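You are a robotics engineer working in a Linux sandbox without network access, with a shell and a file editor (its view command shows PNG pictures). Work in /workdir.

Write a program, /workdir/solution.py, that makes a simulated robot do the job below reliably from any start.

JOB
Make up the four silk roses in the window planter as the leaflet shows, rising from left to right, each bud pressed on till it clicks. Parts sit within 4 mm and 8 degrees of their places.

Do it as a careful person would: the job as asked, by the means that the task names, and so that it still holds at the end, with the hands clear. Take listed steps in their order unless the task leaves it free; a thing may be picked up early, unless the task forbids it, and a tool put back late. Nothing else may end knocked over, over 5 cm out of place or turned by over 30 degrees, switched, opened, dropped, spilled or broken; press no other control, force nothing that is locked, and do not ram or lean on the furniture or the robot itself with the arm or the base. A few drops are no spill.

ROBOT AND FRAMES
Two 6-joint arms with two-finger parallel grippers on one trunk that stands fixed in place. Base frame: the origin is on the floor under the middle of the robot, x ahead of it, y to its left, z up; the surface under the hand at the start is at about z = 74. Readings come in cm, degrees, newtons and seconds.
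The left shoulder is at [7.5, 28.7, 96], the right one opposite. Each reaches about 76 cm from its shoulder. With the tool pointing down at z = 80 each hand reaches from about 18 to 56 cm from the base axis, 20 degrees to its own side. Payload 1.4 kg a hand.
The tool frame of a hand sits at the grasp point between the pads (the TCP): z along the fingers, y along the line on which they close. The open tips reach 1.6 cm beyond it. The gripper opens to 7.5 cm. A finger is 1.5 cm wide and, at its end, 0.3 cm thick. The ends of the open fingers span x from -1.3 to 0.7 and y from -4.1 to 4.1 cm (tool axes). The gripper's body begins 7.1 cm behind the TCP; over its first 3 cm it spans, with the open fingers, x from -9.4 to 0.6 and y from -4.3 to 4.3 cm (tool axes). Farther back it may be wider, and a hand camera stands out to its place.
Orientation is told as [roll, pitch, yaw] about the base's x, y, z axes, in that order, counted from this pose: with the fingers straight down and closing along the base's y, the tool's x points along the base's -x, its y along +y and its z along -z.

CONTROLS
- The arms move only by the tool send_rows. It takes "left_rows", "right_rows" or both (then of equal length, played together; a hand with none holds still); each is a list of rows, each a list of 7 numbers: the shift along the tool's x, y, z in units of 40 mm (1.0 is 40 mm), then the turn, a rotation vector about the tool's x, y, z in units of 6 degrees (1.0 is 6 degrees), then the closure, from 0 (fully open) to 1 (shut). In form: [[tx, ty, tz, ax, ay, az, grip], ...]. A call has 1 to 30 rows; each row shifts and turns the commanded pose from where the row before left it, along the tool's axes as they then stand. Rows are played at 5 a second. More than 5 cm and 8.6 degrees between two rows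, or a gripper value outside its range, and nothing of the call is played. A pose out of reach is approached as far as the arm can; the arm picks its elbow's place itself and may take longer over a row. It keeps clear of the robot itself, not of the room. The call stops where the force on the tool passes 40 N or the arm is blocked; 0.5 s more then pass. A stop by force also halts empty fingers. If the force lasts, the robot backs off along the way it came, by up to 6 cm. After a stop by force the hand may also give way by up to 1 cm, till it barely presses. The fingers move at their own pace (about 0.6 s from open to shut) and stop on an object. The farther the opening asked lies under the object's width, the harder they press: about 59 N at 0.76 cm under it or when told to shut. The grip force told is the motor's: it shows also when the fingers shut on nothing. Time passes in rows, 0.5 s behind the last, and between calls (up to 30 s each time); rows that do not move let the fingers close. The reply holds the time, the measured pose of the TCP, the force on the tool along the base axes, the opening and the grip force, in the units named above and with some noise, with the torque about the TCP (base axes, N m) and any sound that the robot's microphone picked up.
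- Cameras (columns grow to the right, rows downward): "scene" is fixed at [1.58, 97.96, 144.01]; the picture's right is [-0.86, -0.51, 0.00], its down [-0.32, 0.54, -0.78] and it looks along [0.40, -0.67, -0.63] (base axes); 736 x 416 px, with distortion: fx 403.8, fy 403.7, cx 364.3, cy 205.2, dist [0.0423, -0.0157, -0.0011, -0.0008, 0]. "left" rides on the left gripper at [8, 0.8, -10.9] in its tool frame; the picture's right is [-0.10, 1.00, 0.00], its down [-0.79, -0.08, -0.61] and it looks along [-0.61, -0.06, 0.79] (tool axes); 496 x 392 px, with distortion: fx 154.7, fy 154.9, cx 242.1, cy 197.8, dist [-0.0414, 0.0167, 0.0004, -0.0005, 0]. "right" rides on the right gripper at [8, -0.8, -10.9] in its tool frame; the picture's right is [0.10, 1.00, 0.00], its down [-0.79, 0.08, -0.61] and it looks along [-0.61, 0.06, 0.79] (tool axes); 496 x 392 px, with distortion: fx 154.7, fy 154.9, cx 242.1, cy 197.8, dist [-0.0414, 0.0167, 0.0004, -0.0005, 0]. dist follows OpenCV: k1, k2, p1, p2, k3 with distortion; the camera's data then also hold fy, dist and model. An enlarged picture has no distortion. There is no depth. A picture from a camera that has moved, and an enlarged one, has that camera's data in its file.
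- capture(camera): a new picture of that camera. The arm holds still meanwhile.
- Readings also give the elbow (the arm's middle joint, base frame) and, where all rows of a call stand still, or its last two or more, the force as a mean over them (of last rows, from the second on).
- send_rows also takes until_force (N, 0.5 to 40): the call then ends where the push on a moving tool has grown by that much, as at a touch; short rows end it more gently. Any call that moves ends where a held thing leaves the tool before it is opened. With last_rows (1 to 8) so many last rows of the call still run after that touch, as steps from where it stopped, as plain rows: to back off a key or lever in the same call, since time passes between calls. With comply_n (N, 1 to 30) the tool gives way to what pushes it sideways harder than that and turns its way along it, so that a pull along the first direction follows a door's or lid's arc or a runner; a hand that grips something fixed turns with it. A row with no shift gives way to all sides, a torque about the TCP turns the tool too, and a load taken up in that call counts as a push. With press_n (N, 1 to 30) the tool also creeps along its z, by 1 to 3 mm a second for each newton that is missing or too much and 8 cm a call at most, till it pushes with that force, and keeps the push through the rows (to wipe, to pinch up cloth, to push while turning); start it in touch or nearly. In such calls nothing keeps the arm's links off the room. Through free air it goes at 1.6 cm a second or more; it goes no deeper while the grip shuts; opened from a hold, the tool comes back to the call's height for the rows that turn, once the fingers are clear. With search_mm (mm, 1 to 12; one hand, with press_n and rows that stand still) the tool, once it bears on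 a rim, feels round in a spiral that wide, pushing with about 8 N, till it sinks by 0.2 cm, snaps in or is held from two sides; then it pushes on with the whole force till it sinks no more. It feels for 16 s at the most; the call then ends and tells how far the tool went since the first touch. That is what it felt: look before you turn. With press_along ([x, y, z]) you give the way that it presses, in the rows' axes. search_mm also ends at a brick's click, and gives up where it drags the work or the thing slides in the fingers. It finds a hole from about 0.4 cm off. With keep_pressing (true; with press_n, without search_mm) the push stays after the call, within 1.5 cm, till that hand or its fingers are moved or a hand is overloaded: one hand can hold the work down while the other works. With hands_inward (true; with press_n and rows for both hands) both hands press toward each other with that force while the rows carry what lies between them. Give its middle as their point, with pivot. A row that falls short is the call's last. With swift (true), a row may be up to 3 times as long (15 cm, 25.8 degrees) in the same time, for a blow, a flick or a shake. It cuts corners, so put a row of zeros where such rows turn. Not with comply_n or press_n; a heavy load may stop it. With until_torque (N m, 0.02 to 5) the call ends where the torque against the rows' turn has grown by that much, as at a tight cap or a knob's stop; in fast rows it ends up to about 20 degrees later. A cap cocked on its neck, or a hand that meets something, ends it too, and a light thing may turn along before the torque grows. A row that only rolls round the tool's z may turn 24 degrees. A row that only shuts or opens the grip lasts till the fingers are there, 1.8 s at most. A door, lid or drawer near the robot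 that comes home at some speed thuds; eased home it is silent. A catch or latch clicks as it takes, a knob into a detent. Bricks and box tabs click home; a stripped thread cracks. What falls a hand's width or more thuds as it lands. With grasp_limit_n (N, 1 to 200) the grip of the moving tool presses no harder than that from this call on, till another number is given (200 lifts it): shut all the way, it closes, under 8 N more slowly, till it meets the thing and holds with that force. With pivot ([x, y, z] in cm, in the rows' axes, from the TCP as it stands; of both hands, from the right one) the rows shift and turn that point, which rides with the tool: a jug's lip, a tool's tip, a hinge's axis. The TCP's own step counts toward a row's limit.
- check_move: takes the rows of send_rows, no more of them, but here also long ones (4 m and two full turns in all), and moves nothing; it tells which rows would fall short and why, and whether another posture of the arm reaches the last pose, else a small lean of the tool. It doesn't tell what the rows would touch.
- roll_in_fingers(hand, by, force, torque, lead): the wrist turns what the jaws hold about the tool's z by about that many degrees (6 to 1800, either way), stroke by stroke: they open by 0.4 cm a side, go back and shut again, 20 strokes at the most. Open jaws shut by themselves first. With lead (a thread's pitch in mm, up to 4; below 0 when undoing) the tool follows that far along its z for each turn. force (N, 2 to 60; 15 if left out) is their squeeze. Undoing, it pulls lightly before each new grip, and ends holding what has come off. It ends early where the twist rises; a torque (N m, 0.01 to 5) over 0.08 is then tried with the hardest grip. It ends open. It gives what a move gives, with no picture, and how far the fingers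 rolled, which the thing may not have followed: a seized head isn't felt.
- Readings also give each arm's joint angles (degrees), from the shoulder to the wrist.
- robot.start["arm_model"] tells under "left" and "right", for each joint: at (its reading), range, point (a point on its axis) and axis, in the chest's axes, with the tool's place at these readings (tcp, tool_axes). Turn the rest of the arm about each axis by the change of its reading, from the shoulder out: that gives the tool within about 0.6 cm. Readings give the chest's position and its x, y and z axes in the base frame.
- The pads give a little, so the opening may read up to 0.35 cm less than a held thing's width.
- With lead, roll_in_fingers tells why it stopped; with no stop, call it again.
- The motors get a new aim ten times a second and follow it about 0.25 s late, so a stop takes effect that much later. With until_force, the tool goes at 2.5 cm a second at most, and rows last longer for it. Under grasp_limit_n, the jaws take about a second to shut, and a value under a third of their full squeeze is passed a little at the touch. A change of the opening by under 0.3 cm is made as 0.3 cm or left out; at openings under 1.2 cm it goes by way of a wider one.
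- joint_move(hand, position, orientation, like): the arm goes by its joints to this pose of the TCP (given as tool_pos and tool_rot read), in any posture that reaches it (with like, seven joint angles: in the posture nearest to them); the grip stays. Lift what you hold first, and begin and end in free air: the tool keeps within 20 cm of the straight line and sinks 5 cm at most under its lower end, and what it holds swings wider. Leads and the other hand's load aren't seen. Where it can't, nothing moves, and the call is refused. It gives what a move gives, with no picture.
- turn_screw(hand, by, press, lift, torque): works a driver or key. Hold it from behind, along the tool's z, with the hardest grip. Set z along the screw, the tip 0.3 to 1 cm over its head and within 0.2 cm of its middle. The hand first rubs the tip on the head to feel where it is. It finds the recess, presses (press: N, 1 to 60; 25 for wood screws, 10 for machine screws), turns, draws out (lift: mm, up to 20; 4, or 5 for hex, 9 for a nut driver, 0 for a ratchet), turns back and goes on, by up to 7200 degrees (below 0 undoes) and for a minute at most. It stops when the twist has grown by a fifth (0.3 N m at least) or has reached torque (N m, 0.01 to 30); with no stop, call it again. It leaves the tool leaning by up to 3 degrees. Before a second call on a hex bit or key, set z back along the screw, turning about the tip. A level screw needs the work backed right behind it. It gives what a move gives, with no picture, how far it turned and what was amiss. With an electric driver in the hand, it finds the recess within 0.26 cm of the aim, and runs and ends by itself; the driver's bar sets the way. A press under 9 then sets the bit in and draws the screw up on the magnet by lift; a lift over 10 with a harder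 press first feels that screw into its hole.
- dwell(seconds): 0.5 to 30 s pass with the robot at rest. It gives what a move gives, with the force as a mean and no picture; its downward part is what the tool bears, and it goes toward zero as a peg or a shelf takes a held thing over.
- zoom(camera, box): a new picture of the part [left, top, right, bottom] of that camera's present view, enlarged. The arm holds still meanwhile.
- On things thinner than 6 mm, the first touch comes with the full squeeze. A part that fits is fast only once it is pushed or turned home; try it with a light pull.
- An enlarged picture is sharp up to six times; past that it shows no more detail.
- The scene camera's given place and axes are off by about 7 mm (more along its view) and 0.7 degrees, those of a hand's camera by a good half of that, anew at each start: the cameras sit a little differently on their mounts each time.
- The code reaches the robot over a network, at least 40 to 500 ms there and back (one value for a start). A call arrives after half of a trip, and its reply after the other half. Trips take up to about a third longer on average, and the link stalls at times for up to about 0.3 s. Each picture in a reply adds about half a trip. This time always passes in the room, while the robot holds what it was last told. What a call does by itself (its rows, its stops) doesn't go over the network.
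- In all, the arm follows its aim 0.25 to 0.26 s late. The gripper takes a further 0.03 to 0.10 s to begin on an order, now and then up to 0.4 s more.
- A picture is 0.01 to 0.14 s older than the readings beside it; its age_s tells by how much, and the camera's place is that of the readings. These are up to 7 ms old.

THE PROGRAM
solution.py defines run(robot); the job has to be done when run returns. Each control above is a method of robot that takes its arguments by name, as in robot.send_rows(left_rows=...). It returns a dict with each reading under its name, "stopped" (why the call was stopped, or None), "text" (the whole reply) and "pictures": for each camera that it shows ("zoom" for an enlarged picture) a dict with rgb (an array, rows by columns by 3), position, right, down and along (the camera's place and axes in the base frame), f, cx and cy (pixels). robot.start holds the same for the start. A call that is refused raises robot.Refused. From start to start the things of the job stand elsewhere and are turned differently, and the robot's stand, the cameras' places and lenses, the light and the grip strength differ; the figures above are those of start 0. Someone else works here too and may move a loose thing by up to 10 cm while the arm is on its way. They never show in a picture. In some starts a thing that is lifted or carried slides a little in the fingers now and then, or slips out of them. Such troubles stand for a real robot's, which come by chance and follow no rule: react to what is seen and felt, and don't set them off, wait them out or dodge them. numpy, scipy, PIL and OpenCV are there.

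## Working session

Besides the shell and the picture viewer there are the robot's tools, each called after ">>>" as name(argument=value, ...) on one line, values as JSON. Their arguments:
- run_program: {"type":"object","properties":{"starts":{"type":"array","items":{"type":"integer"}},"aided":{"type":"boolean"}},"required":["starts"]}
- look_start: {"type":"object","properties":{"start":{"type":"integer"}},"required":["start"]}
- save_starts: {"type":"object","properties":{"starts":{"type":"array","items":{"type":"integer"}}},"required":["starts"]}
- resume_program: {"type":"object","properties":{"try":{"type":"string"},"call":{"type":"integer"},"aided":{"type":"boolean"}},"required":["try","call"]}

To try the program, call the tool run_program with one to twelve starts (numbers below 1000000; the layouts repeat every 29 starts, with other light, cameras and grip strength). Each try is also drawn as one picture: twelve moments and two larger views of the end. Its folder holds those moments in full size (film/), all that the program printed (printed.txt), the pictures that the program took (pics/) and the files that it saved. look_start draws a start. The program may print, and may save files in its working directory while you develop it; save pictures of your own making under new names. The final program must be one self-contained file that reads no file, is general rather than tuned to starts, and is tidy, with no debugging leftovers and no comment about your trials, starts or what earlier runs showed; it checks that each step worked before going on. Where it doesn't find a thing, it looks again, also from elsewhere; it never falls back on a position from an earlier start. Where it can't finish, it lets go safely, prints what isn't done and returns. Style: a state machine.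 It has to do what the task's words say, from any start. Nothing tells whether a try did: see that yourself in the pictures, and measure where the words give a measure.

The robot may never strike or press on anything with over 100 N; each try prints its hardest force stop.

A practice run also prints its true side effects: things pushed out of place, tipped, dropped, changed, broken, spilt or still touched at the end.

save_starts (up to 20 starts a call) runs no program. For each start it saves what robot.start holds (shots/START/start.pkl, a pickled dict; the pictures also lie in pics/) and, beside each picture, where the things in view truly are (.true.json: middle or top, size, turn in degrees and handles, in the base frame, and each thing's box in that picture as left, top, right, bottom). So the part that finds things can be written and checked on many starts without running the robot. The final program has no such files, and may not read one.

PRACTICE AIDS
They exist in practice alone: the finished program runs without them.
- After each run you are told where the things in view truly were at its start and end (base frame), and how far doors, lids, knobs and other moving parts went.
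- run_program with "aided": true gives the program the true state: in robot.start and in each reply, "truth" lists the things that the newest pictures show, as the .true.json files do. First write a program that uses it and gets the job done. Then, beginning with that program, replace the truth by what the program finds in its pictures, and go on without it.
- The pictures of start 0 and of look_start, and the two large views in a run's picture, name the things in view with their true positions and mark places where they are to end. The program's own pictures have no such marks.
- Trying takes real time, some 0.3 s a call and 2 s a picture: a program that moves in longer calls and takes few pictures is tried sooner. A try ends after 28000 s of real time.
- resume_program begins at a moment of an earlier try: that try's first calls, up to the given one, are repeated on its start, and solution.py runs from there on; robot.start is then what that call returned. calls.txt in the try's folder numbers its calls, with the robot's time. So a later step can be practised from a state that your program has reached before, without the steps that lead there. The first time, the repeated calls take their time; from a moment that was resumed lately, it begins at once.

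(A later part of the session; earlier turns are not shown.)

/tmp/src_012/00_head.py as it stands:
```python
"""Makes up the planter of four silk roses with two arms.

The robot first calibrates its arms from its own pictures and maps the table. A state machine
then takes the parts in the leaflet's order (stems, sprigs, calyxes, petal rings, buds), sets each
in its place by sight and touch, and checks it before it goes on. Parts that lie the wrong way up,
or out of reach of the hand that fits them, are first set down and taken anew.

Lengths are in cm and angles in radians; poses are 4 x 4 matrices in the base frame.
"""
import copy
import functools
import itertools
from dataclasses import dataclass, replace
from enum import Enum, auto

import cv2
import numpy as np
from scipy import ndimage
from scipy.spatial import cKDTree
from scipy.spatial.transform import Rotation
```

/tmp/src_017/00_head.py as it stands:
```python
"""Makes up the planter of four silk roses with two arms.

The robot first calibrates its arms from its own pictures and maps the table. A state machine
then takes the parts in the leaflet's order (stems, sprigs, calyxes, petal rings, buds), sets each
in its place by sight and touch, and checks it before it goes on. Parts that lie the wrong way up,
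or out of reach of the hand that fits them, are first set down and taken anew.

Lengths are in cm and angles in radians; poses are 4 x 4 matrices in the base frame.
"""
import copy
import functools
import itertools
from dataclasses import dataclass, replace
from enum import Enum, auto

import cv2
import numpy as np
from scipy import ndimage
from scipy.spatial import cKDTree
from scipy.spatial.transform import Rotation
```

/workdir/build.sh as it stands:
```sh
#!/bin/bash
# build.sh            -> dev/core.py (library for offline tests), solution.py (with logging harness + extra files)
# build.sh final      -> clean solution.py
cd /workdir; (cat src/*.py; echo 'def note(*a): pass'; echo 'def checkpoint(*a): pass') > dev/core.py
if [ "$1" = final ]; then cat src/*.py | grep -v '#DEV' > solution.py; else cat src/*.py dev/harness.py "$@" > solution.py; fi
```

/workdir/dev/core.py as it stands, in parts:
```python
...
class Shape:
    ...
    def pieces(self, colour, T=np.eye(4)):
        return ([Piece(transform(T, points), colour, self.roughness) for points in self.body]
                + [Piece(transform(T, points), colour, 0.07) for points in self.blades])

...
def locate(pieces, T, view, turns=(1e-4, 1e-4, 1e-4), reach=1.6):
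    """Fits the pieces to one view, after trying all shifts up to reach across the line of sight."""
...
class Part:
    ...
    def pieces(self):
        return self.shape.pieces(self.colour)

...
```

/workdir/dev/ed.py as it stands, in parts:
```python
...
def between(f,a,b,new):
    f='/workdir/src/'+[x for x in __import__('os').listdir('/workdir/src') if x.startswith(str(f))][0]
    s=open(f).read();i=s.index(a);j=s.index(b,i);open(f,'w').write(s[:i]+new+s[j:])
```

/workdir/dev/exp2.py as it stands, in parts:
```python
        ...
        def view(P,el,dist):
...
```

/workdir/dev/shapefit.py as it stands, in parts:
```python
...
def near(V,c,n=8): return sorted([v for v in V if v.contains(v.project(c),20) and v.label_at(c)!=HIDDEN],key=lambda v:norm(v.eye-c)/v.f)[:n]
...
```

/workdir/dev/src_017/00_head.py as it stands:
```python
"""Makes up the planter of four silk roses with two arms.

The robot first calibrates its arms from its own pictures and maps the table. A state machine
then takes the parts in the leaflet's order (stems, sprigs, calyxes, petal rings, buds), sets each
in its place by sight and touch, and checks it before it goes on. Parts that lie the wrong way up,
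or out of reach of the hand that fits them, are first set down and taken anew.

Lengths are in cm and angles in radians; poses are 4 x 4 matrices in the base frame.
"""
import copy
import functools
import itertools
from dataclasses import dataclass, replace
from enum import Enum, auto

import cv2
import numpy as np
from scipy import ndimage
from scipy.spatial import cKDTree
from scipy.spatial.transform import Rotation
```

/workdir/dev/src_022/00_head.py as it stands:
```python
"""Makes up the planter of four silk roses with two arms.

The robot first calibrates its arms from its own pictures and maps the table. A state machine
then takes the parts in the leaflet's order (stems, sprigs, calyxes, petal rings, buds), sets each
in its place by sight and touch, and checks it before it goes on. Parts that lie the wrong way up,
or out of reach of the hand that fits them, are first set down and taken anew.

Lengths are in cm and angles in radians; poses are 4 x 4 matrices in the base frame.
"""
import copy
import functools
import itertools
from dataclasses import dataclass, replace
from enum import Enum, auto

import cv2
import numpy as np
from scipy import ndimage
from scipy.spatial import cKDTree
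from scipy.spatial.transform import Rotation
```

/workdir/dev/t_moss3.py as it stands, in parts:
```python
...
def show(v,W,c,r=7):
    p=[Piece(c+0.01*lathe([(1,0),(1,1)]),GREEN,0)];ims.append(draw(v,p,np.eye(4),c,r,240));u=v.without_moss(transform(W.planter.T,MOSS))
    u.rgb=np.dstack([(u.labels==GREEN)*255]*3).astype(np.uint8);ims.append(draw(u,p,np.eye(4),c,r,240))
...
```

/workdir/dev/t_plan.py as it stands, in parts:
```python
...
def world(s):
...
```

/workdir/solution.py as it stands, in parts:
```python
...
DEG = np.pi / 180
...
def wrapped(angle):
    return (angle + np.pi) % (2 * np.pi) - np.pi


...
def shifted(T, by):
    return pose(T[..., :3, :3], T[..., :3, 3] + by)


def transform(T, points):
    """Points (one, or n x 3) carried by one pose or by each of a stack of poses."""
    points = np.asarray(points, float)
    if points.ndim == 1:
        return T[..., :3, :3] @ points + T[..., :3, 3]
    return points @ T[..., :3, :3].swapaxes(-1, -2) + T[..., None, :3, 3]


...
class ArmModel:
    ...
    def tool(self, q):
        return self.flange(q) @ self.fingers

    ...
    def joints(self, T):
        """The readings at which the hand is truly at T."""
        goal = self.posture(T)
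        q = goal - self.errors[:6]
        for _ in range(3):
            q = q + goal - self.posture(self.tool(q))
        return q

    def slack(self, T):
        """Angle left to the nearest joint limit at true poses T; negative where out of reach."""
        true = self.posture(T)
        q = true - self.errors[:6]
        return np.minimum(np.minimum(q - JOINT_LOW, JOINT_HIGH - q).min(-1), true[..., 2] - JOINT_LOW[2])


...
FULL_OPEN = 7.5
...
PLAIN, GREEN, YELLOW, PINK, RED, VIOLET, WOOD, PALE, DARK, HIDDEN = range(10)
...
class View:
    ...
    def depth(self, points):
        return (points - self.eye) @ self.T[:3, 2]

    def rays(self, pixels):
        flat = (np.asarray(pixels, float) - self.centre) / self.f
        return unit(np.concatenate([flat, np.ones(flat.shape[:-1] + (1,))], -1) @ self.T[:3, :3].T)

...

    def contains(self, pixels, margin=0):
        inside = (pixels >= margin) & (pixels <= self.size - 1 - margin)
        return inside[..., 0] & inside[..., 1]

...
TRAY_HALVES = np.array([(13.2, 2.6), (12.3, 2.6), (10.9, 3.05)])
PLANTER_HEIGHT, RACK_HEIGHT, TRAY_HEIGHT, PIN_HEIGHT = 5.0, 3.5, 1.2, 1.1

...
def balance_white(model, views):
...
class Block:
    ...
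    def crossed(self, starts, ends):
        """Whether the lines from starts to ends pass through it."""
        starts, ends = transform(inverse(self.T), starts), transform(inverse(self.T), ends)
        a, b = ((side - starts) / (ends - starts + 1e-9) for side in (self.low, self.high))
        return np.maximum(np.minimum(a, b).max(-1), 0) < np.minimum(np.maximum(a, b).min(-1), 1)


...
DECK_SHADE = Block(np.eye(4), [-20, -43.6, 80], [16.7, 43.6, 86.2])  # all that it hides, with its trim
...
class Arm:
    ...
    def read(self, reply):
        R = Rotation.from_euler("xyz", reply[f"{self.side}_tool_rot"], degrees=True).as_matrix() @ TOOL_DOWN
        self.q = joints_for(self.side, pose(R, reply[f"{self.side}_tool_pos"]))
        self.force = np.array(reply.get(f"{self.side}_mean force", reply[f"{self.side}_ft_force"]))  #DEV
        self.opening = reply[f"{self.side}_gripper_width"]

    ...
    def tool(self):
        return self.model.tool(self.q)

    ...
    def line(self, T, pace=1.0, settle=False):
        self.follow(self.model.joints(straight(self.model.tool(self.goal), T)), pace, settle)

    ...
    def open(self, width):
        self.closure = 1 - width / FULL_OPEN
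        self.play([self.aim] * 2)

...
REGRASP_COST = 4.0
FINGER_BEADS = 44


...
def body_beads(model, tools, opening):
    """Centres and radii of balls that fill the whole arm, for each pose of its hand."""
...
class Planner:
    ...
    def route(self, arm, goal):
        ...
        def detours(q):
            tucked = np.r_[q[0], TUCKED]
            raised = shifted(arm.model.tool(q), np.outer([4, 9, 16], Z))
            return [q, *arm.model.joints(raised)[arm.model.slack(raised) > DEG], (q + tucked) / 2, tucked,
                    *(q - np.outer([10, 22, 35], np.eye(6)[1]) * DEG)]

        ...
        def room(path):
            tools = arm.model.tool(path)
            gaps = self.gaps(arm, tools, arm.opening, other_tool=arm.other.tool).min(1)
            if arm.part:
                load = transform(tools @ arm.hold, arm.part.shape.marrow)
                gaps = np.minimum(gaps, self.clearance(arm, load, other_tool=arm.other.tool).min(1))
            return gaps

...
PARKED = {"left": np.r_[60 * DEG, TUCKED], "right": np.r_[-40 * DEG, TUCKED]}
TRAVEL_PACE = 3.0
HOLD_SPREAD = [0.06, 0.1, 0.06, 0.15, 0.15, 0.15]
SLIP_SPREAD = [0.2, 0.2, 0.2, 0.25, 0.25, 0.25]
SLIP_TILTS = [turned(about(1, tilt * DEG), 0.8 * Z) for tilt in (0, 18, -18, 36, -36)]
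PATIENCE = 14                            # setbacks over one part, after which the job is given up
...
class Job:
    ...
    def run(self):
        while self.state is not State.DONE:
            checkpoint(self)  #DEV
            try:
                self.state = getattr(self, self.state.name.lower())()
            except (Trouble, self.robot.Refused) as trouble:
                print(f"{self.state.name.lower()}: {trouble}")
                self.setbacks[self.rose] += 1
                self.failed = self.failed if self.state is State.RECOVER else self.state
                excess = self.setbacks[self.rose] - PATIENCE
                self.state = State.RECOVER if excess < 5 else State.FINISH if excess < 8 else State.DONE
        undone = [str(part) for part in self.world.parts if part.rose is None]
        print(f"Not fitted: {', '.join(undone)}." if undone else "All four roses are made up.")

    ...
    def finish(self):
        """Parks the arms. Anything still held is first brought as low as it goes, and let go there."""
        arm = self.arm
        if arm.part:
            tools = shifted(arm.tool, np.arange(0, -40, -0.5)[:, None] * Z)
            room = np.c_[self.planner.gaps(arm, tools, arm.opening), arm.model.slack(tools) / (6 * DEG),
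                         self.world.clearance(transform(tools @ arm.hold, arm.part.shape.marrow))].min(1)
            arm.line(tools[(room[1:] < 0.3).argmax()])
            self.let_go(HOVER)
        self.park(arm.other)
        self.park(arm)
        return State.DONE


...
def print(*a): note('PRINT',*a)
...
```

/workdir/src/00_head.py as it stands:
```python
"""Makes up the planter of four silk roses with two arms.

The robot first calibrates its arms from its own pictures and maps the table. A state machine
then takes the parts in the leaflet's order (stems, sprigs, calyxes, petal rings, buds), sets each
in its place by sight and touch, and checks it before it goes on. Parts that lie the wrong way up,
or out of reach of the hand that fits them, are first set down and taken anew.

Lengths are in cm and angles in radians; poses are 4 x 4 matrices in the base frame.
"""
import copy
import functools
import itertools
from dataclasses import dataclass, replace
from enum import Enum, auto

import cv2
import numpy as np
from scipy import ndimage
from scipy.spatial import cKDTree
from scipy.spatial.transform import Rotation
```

```bash
cd /workdir; cat src/10_geom.py src/30_calib.py
```

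```text
# ---------------------------------------------------------------------------------------------
# Geometry
# ---------------------------------------------------------------------------------------------

DEG = np.pi / 180
X, Y, Z = np.eye(3)
TABLE_Z = 74.0
TOOL_DOWN = np.diag([-1.0, 1.0, -1.0])


def norm(v):
    return np.sqrt(np.einsum("...i,...i", v, v))


def unit(v):
    return np.asarray(v, float) / (norm(v)[..., None] + 1e-12)


def angle_between(a, b):
    return np.arccos(np.clip((unit(a) * unit(b)).sum(-1), -1, 1))


def wrapped(angle):
    return (angle + np.pi) % (2 * np.pi) - np.pi


def rot(vector):
    return cv2.Rodrigues(np.asarray(vector, float))[0]


def rotvec(R):
    return Rotation.from_matrix(R).as_rotvec()


def about(axis, angle):
    """Rotation about coordinate axis 0, 1 or 2, for one angle or an array of them."""
    i, j = (axis + 1) % 3, (axis + 2) % 3
    R = np.zeros(np.shape(angle) + (3, 3))
    R[..., axis, axis] = 1
    R[..., i, i] = R[..., j, j] = np.cos(angle)
    R[..., j, i] = np.sin(angle)
    R[..., i, j] = -R[..., j, i]
    return R


def swing(a, b):
    """The smallest rotation that takes direction a to direction b."""
    axis = np.cross(a, b)
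    if norm(axis) < 1e-9:
        axis = np.cross(a, [0.6, 0.8, 0.1])
    return rot(unit(axis) * angle_between(a, b))


def pose(R, p):
    T = np.zeros(np.broadcast_shapes(np.shape(R)[:-2], np.shape(p)[:-1]) + (4, 4))
    T[..., :3, :3], T[..., :3, 3], T[..., 3, 3] = R, p, 1
    return T


def spun(angle):
    return pose(about(2, angle), np.zeros(3))


def turned(R, centre):
    return pose(R, centre - R @ centre)


def inverse(T):
    R = T[..., :3, :3].swapaxes(-1, -2)
    return pose(R, -(R @ T[..., :3, 3:])[..., 0])


def shifted(T, by):
    return pose(T[..., :3, :3], T[..., :3, 3] + by)


def transform(T, points):
    """Points (one, or n x 3) carried by one pose or by each of a stack of poses."""
    points = np.asarray(points, float)
    if points.ndim == 1:
        return T[..., :3, :3] @ points + T[..., :3, 3]
    return points @ T[..., :3, :3].swapaxes(-1, -2) + T[..., None, :3, 3]


def straight(A, B, step=1.0, turn=5 * DEG):
    """Poses along the straight way from A to B, without A."""
    shift, spin = B[:3, 3] - A[:3, 3], rotvec(A[:3, :3].T @ B[:3, :3])
    n = int(max(norm(shift) / step, norm(spin) / turn)) + 1
    return np.array([pose(A[:3, :3] @ rot(spin * s), A[:3, 3] + shift * s)
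                     for s in np.arange(1, n + 1) / n])


def lattice(low, high, step):
    """Points that fill a box, faces included."""
    axes = [np.linspace(a, b, int(np.ceil((b - a) / step - 1e-9)) + 1) for a, b in zip(low, high)]
    return np.stack(np.meshgrid(*axes, indexing="ij"), -1).reshape(-1, 3)


def corners(low, high):
    return np.array(list(itertools.product(*zip(low, high))), float)


def thinned(points, count):
    """So many of the points, spread as widely as can be, beginning with the first."""
    chosen, distance = [0], np.full(len(points), np.inf)
    while len(chosen) < min(count, len(points)):
        distance = np.minimum(distance, norm(points - points[chosen[-1]]))
        chosen.append(distance.argmax())
    return points[chosen]


def lathe(profile, sides=32):
    """Circles about z, from (radius, height) pairs."""
    a = np.arange(sides) * 2 * np.pi / sides
    return np.concatenate([np.c_[r * np.cos(a), r * np.sin(a), np.full(sides, z)] for r, z in profile])


# ---------------------------------------------------------------------------------------------
# The arms: kinematics, and the errors between the motors' readings and the true hand
# ---------------------------------------------------------------------------------------------

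SHOULDER = {"left": np.array([6.0, 30.0, 96.0]), "right": np.array([6.0, -30.0, 96.0])}
UPPER_ARM, FOREARM, FOREARM_BEND, WRIST_LINK, SHOULDER_LINK = 26.4, 25.23, 13.76 * DEG, 7.4, 2.0
WRIST_TO_TCP = np.array([4.4, 0.0, 16.63])
# Joints: azimuth, shoulder, elbow, wrist pitch, wrist swing, roll.
JOINT_LOW = np.array([-140, -88, 32, -88, -88, -118]) * DEG
JOINT_HIGH = np.array([140, 118, 175, 88, 88, 118]) * DEG
JOINT_USUAL = np.array([0, 10, 90, 60, 0, 0]) * DEG
CAMERA_MOUNT = {"left": pose(rot(np.array([-28.41, -31.38, 91.83]) * DEG), [8.0, 0.79, -11.03]),
                "right": pose(rot(np.array([-30.54, -27.74, 81.17]) * DEG), [8.0, -0.79, -10.9])}


def link_frames(side, q, flaws=np.tile(np.eye(4), (5, 1, 1))):
    """Poses at the shoulder, the elbow, the wrist's two pivots and the TCP."""
    q = np.moveaxis(q, -1, 0)
    base = pose(np.eye(3), SHOULDER[side]) @ flaws[0] @ spun(q[0])
    shoulder = base @ flaws[1] @ pose(about(1, q[1]), SHOULDER_LINK * X)
    elbow = shoulder @ pose(about(1, q[2] - FOREARM_BEND), UPPER_ARM * Z) @ flaws[2]
    pitch = elbow @ pose(about(1, q[3] + FOREARM_BEND), FOREARM * Z) @ flaws[3]
    wrist = pitch @ pose(about(0, q[4]), WRIST_LINK * Z) @ flaws[4] @ spun(q[5])
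    return shoulder, elbow, pitch, wrist, wrist @ pose(np.eye(3), WRIST_TO_TCP)


def forward(side, q):
    return link_frames(side, q)[-1]


def joints_for(side, T):
    """Joint angles for TCP poses; the elbow comes out straight where a pose is out of reach."""
    R = T[..., :3, :3]
    w = T[..., :3, 3] - R @ WRIST_TO_TCP - SHOULDER[side]
    azimuth = np.arctan2(w[..., 1], w[..., 0])
    M = about(2, -azimuth) @ R
    pitch = np.arctan2(M[..., 0, 2], M[..., 2, 2]) % (2 * np.pi)
    out = norm(w[..., :2]) - SHOULDER_LINK - WRIST_LINK * np.sin(pitch)
    up = w[..., 2] - WRIST_LINK * np.cos(pitch)
    c = np.clip((out ** 2 + up ** 2 - UPPER_ARM ** 2 - FOREARM ** 2) / (2 * UPPER_ARM * FOREARM), -1, 1)
    bend = np.arccos(c)
    shoulder = np.arctan2(out, up) - np.arctan2(FOREARM * np.sin(bend), UPPER_ARM + FOREARM * c)
    elbow = bend + FOREARM_BEND
    return np.stack([azimuth, shoulder, elbow, pitch - shoulder - elbow,
                     -np.arcsin(np.clip(M[..., 1, 2], -1, 1)), np.arctan2(M[..., 1, 0], M[..., 1, 1])], -1)


def gravity_torques(side, q):
    """Rough torques (N m) of the links' weights about the joints."""
    shoulder, elbow, pitch, wrist, _ = link_frames(side, q)
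    joints = [(shoulder, 1), (elbow, 1), (pitch, 1), (pitch @ pose(np.eye(3), WRIST_LINK * Z), 0), (wrist, 2)]
    weights = [(13.7, transform(shoulder, UPPER_ARM / 2 * Z)), (9.8, transform(elbow, FOREARM / 2 * Z)),
               (4.6, transform(pitch, WRIST_LINK / 2 * Z)), (3.9, transform(wrist, 2 * Z)),
               (6.9, transform(wrist, [-0.5, 0, 8]))]
    torques = np.zeros(np.shape(q))
    for j, (frame, axis) in enumerate(joints):
        moment = sum(newtons * (centre - frame[..., :3, 3]) for newtons, centre in weights[j:])
        torques[..., j + 1] = (np.cross(Z, moment) * frame[..., :3, axis]).sum(-1) / 100
    return torques


class ArmModel:
    """Where the hand and its camera truly are, given the joint angles that the motors read."""

    # Rows of six: the joints' offsets, sag per N m, play and gain; then turn and shift of the camera,
    # of the arm's base and of its four links.
    USUAL = np.r_[np.zeros(6), np.array([0, 0.04, 0.12, 0.22, 0.35, 0]) * DEG,
                  np.array([0, 0, 0, 0.12, 0.15, 0.3]) * DEG, np.zeros(42)]
    SPREAD = np.r_[np.array([0.5, 0.6, 0.6, 3, 3, 3]) * DEG, np.array([1e-3, 0.03, 0.08, 0.2, 0.4, 1e-3]) * DEG,
                   np.array([1e-3, 0.03, 1e-3, 0.08, 0.12, 0.15]) * DEG, [0.002, 0.002, 0.003, 0.003, 0.006, 0.002],
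                   np.repeat([0.35 * DEG, 0.35, 0.3 * DEG, 1.0] + [0.12 * DEG, 0.06] * 4, 3)]

    def __init__(self, side):
        self.side = side
        self.fingers = np.eye(4)         # the TCP as the camera shows it, in the modelled TCP's frame
        self.white = np.ones(3)          # the table's colour in this hand's camera
        self.set_errors(self.USUAL)

    def set_errors(self, errors):
        self.errors = errors
        camera, *self.flaws = [pose(rot(row[:3]), row[3:]) for row in errors[24:].reshape(-1, 6)]
        self.mount = CAMERA_MOUNT[self.side] @ camera

    def move_world(self, T):
        """Carries everything that this model tells along by the rigid motion T."""
        base = pose(np.eye(3), SHOULDER[self.side])
        flaw = inverse(base) @ T @ base @ self.flaws[0]
        self.set_errors(np.r_[self.errors[:30], rotvec(flaw[:3, :3]), flaw[:3, 3], self.errors[36:]])

    def flange(self, q):
        offset, sag, play, gain = self.errors[:24].reshape(4, 6)
        load = gravity_torques(self.side, q)
        true = q + offset + sag * load + play * np.tanh(load / 0.05) + gain * (q - JOINT_USUAL)
        return link_frames(self.side, true, self.flaws)[-1]

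    def tool(self, q):
        return self.flange(q) @ self.fingers

    def camera(self, q):
        return self.flange(q) @ self.mount

    def camera_in_tool(self):
        return inverse(self.fingers) @ self.mount

    def posture(self, T):
        """The arm's true joint angles, roughly, with the hand truly at T."""
        return joints_for(self.side, shifted(T, -self.flaws[0][:3, 3]))

    def joints(self, T):
        """The readings at which the hand is truly at T."""
        goal = self.posture(T)
        q = goal - self.errors[:6]
        for _ in range(3):
            q = q + goal - self.posture(self.tool(q))
        return q

    def slack(self, T):
        """Angle left to the nearest joint limit at true poses T; negative where out of reach."""
        true = self.posture(T)
        q = true - self.errors[:6]
        return np.minimum(np.minimum(q - JOINT_LOW, JOINT_HIGH - q).min(-1), true[..., 2] - JOINT_LOW[2])


# ---------------------------------------------------------------------------------------------
# Calibration
# ---------------------------------------------------------------------------------------------

WORK_LOW, WORK_HIGH = np.array([14.0, -54.0]), np.array([76.0, 90.0])


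def balance_white(model, views):
    spots = lattice([22, -35, TABLE_Z], [58, 70, TABLE_Z], 1.0)
    colours = []
    for view in views:
        column, row = np.rint(view.project(spots[view.label_at(spots) != HIDDEN])).astype(int).T
        colours.append(view.rgb[row, column] + 1.0)
    colours = np.concatenate(colours)
    bright = colours[colours[:, 2] > np.percentile(colours[:, 2], 35)]
    model.white = np.median(bright / bright.mean(1, keepdims=True), axis=0)


def keypoints(view):
    """Two sets of (rays in the camera's frame, descriptors): of the picture, and of it seen from above."""
    sift = cv2.SIFT_create(nfeatures=600, contrastThreshold=0.008, enable_precise_upscale=True)
    grey = cv2.GaussianBlur(cv2.cvtColor(view.rgb, cv2.COLOR_RGB2GRAY), (0, 0), 0.7)
    usable = cv2.erode((view.labels != HIDDEN).astype(np.uint8), np.ones((41, 41)))
    usable = cv2.erode(usable, np.ones((13, 13)), borderValue=0)
    side, scale = 600, 0.12
    square = corners([0, 0], [side, side])
    local = (np.c_[(square - side / 2) * scale, np.full(4, TABLE_Z - view.eye[2])]) @ view.T[:3, :3]
    to_camera = np.linalg.lstsq(np.c_[square, np.ones(4)], local, rcond=None)[0].T
    flags = cv2.INTER_LINEAR | cv2.WARP_INVERSE_MAP
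    above = cv2.warpPerspective(grey, view.K @ to_camera, (side, side), flags=flags, borderMode=cv2.BORDER_REPLICATE)
    above_usable = cv2.warpPerspective(usable, view.K @ to_camera, (side, side), flags=flags)
    sets = []
    for image, mask, to_ray in ((grey, usable, np.linalg.inv(view.K)), (above, above_usable, to_camera)):
        found = [k for k in sift.detect(image, mask) if k.size < 14 and to_ray[2] @ [*k.pt, 1] > 0]
        if image is above:
            found = list({k.pt: k for k in found}.values())
            for k in found:
                k.angle = 0
        if len(found) < 3:
            sets.append(None)
            continue
        found, descriptors = sift.compute(image, found)
        rays = unit(np.array([[*k.pt, 1] for k in found]) @ to_ray.T)
        sets.append((rays, np.sqrt(descriptors / descriptors.sum(1, keepdims=True))))
    return sets


def match_views(views):
    """Rows of (view, other view, ray in the one, ray in the other) for spots seen in both."""
    sets = [keypoints(view) for view in views]
    rows = []
    for i, j in itertools.combinations(range(len(views)), 2):
        if norm(views[i].eye - views[j].eye) < 3:
            continue
        for a, b in zip(sets[i], sets[j]):
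            if a and b:
                distance = np.sqrt(np.maximum(2 - 2 * a[1] @ b[1].T, 0))
                nearest = distance.argmin(1)
                best, second = np.partition(distance, 1, axis=1)[:, :2].T
                mutual = distance.argmin(0)[nearest] == np.arange(len(nearest))
                good = np.flatnonzero(mutual & (best < 0.75 * second) & (best < 0.4))
                rows += [np.r_[i, j, a[0][k], b[0][nearest[k]]] for k in good]
    return np.array(rows)


def intersect_matches(views, matches):
    """For each match the angle by which its two rays miss each other, how far off they meet, and where."""
    cameras = np.zeros((len(views), 4, 4))
    for model in {view.model for view in views}:
        own = [i for i, view in enumerate(views) if view.model is model]
        cameras[own] = model.camera(np.array([views[i].q for i in own]))
    A, B = cameras[matches[:, 0].astype(int)], cameras[matches[:, 1].astype(int)]
    a = np.einsum("nij,nj->ni", A[:, :3, :3], matches[:, 2:5])
    b = np.einsum("nij,nj->ni", B[:, :3, :3], matches[:, 5:])
    base, across = B[:, :3, 3] - A[:, :3, 3], np.cross(a, b)
    miss = (base * across).sum(1) / np.hypot(norm(np.cross(base, a)), norm(np.cross(base, b)))
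    reach = (np.cross(base, b) * across).sum(1) / (norm(across) ** 2 + 1e-12)
    return miss, reach, A[:, :3, 3] + reach[:, None] * a, norm(across)


def calibrate_arms(models, views):
    """Fits the arms' errors so that the pictures agree. Returns how many matches agree for each arm."""
    matches = match_views(views)
    usual, spread = np.tile(ArmModel.USUAL, len(models)), np.tile(ArmModel.SPREAD, len(models))

    def residuals(errors):
        """The rays' misses, then how far each hand is from its reading in an ordinary posture."""
        for model, own in zip(models, np.split(errors, len(models))):
            model.set_errors(own)
        off = [(m.flange(JOINT_USUAL) - forward(m.side, JOINT_USUAL))[:3, 3] for m in models]
        return np.concatenate([intersect_matches(views, matches)[0], *off])

    errors = usual
    for step in range(24):
        noise = max(0.0012, 0.06 * 0.7 ** step)
        r = residuals(errors)
        if step % 8 == 0:
            miss, reach, _, _ = intersect_matches(views, matches)
            matches = matches[(abs(miss) < 6 * noise) & ((reach > 8) | (step == 0))]
            _, pair, count = np.unique(matches[:, :2], axis=0, return_inverse=True, return_counts=True)
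            share = 1 / (1 + count[pair] / 15)
            r = residuals(errors)
            J = np.array([(residuals(errors + nudge) - r) / 1e-5 for nudge in np.eye(len(errors)) * 1e-5]).T
        weight = np.r_[share / (noise * (1 + (r[:len(share)] / noise / 2) ** 2)) ** 2,
                       np.full(3 * len(models), 0.4 ** -2)]
        errors = errors - np.linalg.solve(J.T @ (J * weight[:, None]) + np.diag(spread ** -2.0),
                                          J.T @ (weight * r) + (errors - usual) / spread ** 2)
    matches = matches[abs(residuals(errors)[:len(matches)]) < 0.003]
    counts = [sum(views[int(i)].model is model for i in matches[:, :2].ravel()) for model in models]
    _, _, spots, parallax = intersect_matches(views, matches)
    return min(counts), spots[parallax > 0.2]


def levelling(spots):
    """The rigid motion that lays the plane under the lowest of the spots on the table."""
    middle = np.r_[(WORK_LOW + WORK_HIGH) / 2, TABLE_Z]
    on_table = ((spots[:, :2] > WORK_LOW + 6) & (spots[:, :2] < WORK_HIGH - 6)).all(1)
    near = spots[on_table & (abs(spots[:, 2] - TABLE_Z) < 3)] - middle
    planes = lattice([-1.0, -0.3, -1.6], [1.0, 0.3, 1.6], 0.05) * [0.03, 0.03, 1]
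    scores = []
    for batch in np.array_split(planes, 40):
        above = near[:, 2] - batch[:, :2] @ near[:, :2].T - batch[:, 2:]
        scores.append((np.exp(-(above / 0.12) ** 2) - (above < -0.25)).sum(1))
    slope_x, slope_y, height = planes[np.concatenate(scores).argmax()]
    R = swing([-slope_x, -slope_y, 1], Z)
    return pose(R, middle - R @ (middle + height * Z))


def calibrate_fingers(model, groups):
    """Finds the fingertips in the arm's own pictures; each group shows the same part of its view."""
    means = []
    for views in groups:
        mean = copy.copy(groups[0][0])
        mean.f, mean.centre, mean.size = views[0].f, views[0].centre, views[0].size
        mean.rgb = np.mean([view.rgb for view in views], 0).astype(np.uint8)
        grey = mean.rgb.mean(-1)
        mean.labels = np.where(grey < 0.68 * np.median(grey), DARK, PLAIN)
        means.append(mean)
    fingers = [Piece(points, DARK, 0.03) for points in finger_pieces(means[0].opening, TIP_SECTIONS)]
    fit = fit_outline(fingers, means[0].tool, means, [0.3 * DEG] * 3 + [0.4] * 3, slack=0.7, blur=0)
    if fit.agreement > 0.6:
        model.fingers = inverse(model.flange(means[0].q)) @ fit.T
```

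```bash
cd /workdir; ./build.sh final; awk 'length>120{print FILENAME":"NR": "length": "$0}' solution.py; python -m pyflakes solution.py 2>&1 | head; python -m pycodestyle --max-line-length=120 solution.py 2>&1 | head -20; python - <<'E'
import ast,re,collections
s=open('solution.py').read();t=ast.parse(s)
names=collections.Counter(re.findall(r'[A-Za-z_][A-Za-z_0-9]*',re.sub(r'""".*?"""|#.*?\n','',s,flags=re.S)))
for n in ast.walk(t):
    if isinstance(n,(ast.FunctionDef,ast.ClassDef)) and names[n.name]<2 and names[n.name.upper()]<1: print('def',n.name)
    if isinstance(n,ast.Name) and isinstance(n.ctx,ast.Store) and names[n.id]<2: print('name',n.id,n.lineno)
    if isinstance(n,ast.Attribute) and isinstance(n.ctx,ast.Store) and names[n.attr]<2: print('attr',n.attr,n.lineno)
    if isinstance(n,ast.FunctionDef):
        L={x.id for x in ast.walk(n) if isinstance(x,ast.Name) and isinstance(x.ctx,ast.Load)}
        S={x.id for x in ast.walk(n) if isinstance(x,ast.Name) and isinstance(x.ctx,ast.Store)}|{a.arg for a in n.args.args}
        if S-L-{'_','self'}: print('local',n.name,S-L-{'_','self'})
E
grep -n "note\|checkpoint\|DEV\|\.force" solution.py
```

```text
solution.py:355: 124:             view.labels = np.where(green & (saturation < min(np.median(saturation[dull]), 0.34) + 0.08), PLAIN, view.labels)
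solution.py:399: 125:                 cuts = front + (back - front) * ((self.depth(front) - 1) / (self.depth(front) - self.depth(back)))[..., None]
solution.py:1016: 122:         cover = [block.corners for block in (self.planter, self.rack, *self.trays) if block.crossed(view.eye, ends).any()]
solution.py:1154: 122:         views = [view for view in views if not any(block.crossed(view.eye, foot) for block in (self.planter, DECK_SHADE))]
solution.py:1360: 121:         """Whether the fingers are as far apart as they are on the part; a fallen one may be held where it is slimmer."""
solution.py:1472: 124:         centres, radii = body_beads(arm.model, arm.model.tool(np.linspace(arm.q, arm.model.joints(tool), 9)[2:]), FULL_OPEN)
solution.py:1538: 125:         unseen = sum(block.crossed(eyes, transform(tools, Z)) for block in (self.world.planter, self.world.rack, DECK_SHADE))
python3.13: No module named pyflakes
python3.13: No module named pycodestyle
def wrapped
def on_level
def __str__
name PIN_HEIGHT 514
```

```bash
cd /workdir; grep -n "\.rays(\|def rays" src/*.py; python - <<'E'
import sys,glob,re;sys.path.insert(0,'dev');from ed import *
sub(10,'''def wrapped(angle):
    return (angle + np.pi) % (2 * np.pi) - np.pi


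''','')
between(20,"    def rays(self, pixels):","    def contains(self","")
sub(20,"""            view.labels = np.where(green & (saturation < min(np.median(saturation[dull]), 0.34) + 0.08), PLAIN, view.labels)
""","""            moss = green & (saturation < min(np.median(saturation[dull]), 0.34) + 0.08)
            view.labels = np.where(moss, PLAIN, view.labels)
""")
sub(20,"""                cuts = front + (back - front) * ((self.depth(front) - 1) / (self.depth(front) - self.depth(back)))[..., None]
""","""                shares = (self.depth(front) - 1) / (self.depth(front) - self.depth(back))
                cuts = front + (back - front) * shares[..., None]
""")
sub(25,"PLANTER_HEIGHT, RACK_HEIGHT, TRAY_HEIGHT, PIN_HEIGHT = 5.0, 3.5, 1.2, 1.1","PLANTER_HEIGHT, RACK_HEIGHT, TRAY_HEIGHT = 5.0, 3.5, 1.2")
sub(50,"""        cover = [block.corners for block in (self.planter, self.rack, *self.trays) if block.crossed(view.eye, ends).any()]
""","""        cover = [block.corners for block in (self.planter, self.rack, *self.trays)
                 if block.crossed(view.eye, ends).any()]
""")
sub(50,"""        views = [view for view in views if not any(block.crossed(view.eye, foot) for block in (self.planter, DECK_SHADE))]
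""","""        views = [view for view in views
                 if not any(block.crossed(view.eye, foot) for block in (self.planter, DECK_SHADE))]
""")
sub(60,"Whether the fingers are as far apart as they are on the part; a fallen one may be held where it is slimmer.","Whether the opening fits the part; a fallen one may be held where it is slimmer.")
sub(70,"""        centres, radii = body_beads(arm.model, arm.model.tool(np.linspace(arm.q, arm.model.joints(tool), 9)[2:]), FULL_OPEN)
""","""        way = arm.model.tool(np.linspace(arm.q, arm.model.joints(tool), 9)[2:])
        centres, radii = body_beads(arm.model, way, FULL_OPEN)
""")
sub(70,"""        unseen = sum(block.crossed(eyes, transform(tools, Z)) for block in (self.world.planter, self.world.rack, DECK_SHADE))
""","""        unseen = sum(block.crossed(eyes, transform(tools, Z))
                     for block in (self.world.planter, self.world.rack, DECK_SHADE))
""")
sub(70,"""            raised = shifted(arm.model.tool(q), np.outer([4, 9, 16], Z))
            return [q, *arm.model.joints(raised)[arm.model.slack(raised) > DEG], (q + tucked) / 2, tucked,""","""            higher = shifted(arm.model.tool(q), np.outer([4, 9, 16], Z))
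            return [q, *arm.model.joints(higher)[arm.model.slack(higher) > DEG], (q + tucked) / 2, tucked,""")
sub(30,"    above = cv2.warpPerspective(grey","    plan = cv2.warpPerspective(grey")
sub(30,"    above_usable = cv2","    plan_usable = cv2")
sub(30,"(above, above_usable, to_camera)","(plan, plan_usable, to_camera)")
sub(30,"if image is above:","if image is plan:")
sub(30,"""        above = near[:, 2] - batch[:, :2] @ near[:, :2].T - batch[:, 2:]
        scores.append((np.exp(-(above / 0.12) ** 2) - (above < -0.25)).sum(1))""","""        heights = near[:, 2] - batch[:, :2] @ near[:, :2].T - batch[:, 2:]
        scores.append((np.exp(-(heights / 0.12) ** 2) - (heights < -0.25)).sum(1))""")
sub(30,'''    """Fits the arms' errors so that the pictures agree. Returns how many matches agree for each arm."""''','''    """Fits the arms' errors so that the pictures agree.

    Returns how many matches agree for the arm that has fewer, and the spots that they show.
    """''')
sub(30,'''    """For each match the angle by which its two rays miss each other, how far off they meet, and where."""''','''    """For each match the angle by which its rays miss each other, how far off they meet, where, and their parallax."""''')
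sub(30,'''def balance_white(model, views):
''','''def balance_white(model, views):
    """Takes the table's colour in these views as the camera's white."""
''')
sub(70,"FINGER_BEADS = 44\n","FINGER_BEADS = 44                        # the first so many of the hand's balls are its fingers'\n")
sub(80,"""            except (Trouble, self.robot.Refused) as trouble:
""","""            except (Trouble, self.robot.Refused, ValueError) as trouble:     # ValueError: a fit with too little data
""")
sub(80,"""            arm.line(tools[(room[1:] < 0.3).argmax()])
""","""            with contextlib.suppress(Trouble):
                arm.line(tools[(room[1:] < 0.3).argmax()])
""")
sub(80,"""TRAVEL_PACE = 3.0
HOLD_SPREAD = [0.06, 0.1, 0.06, 0.15, 0.15, 0.15]
SLIP_SPREAD = [0.2, 0.2, 0.2, 0.25, 0.25, 0.25]
""","""TRAVEL_PACE = 3.0                                                   # cm a row
HOLD_SPREAD = [0.06, 0.1, 0.06, 0.15, 0.15, 0.15]                   # how far a part may sit off in the fingers
SLIP_SPREAD = [0.2, 0.2, 0.2, 0.25, 0.25, 0.25]                     # the same after a slip
""")
s=open('src/00_head.py').read().replace("import copy\n","import contextlib\nimport copy\n");open('src/00_head.py','w').write(s)
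F=sorted(glob.glob('src/*.py'))
for f in F:
    s=open(f).read().strip('\n')+('\n' if f==F[-1] else '\n\n\n');open(f,'w').write(s)
E
./build.sh; (cd dev; timeout 500 python t_smoke.py 022_start65 2>&1 | grep -v '^    ' | tail -30); ./build.sh final; awk 'length>120{print NR": "length": "$0}' solution.py; python -c "import ast;ast.parse(open('solution.py').read())"; wc solution.py; grep -n -i "trial\|start [0-9]\|runs\b\|earlier" solution.py
```

```text
src/20_view.py:113:    def rays(self, pixels):
src/20_view.py:118:        rays = self.rays(pixels)
CHOOSE 83 State.PICK
CHOOSE 797 State.PICK
PICK 83 trouble the short stem is no longer where it was
PICK 776 trouble the violet bud is no longer where it was
CARRY 93 State.AIM
CARRY 790 State.SET_DOWN
AIM 97 State.THREAD
AIM 727 State.THREAD
THREAD 102 State.RELEASE
THREAD 732 State.PRESS
PRESS 699 State.STRAIGHTEN
PRESS 734 State.STRAIGHTEN
RELEASE 739 State.RELEASE
RELEASE 106 State.CHECK
RELEASE 739 State.CHECK
CHECK 109 State.CHOOSE
CHECK 742 State.CHOOSE
SET_DOWN 460 trouble the calyx has not stayed as it was set down
SET_DOWN 460 trouble the calyx has not stayed as it was set down
RECOVER 141 State.CHECK
RECOVER 455 State.CARRY
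  2125  13737 112593 solution.py
1224:        trials = [[locate(part.pieces(), T, view, (0.01, 0.01, 0.15), reach=0.8) for view in views]
1226:        fit = max(max(trials, key=lambda fits: sum(fit.merit for fit in fits)), key=lambda fit: fit.merit)
```

```bash
cd /workdir; python - <<'E'
import sys;sys.path.insert(0,'dev');from ed import *
sub(50,"""        trials = [[locate(part.pieces(), T, view, (0.01, 0.01, 0.15), reach=0.8) for view in views]
                  for T in""","""        by_spin = [[locate(part.pieces(), T, view, (0.01, 0.01, 0.15), reach=0.8) for view in views]
                   for T in""")
sub(50,"max(max(trials, key","max(max(by_spin, key")
E
./build.sh
```

```text
(no output)
```

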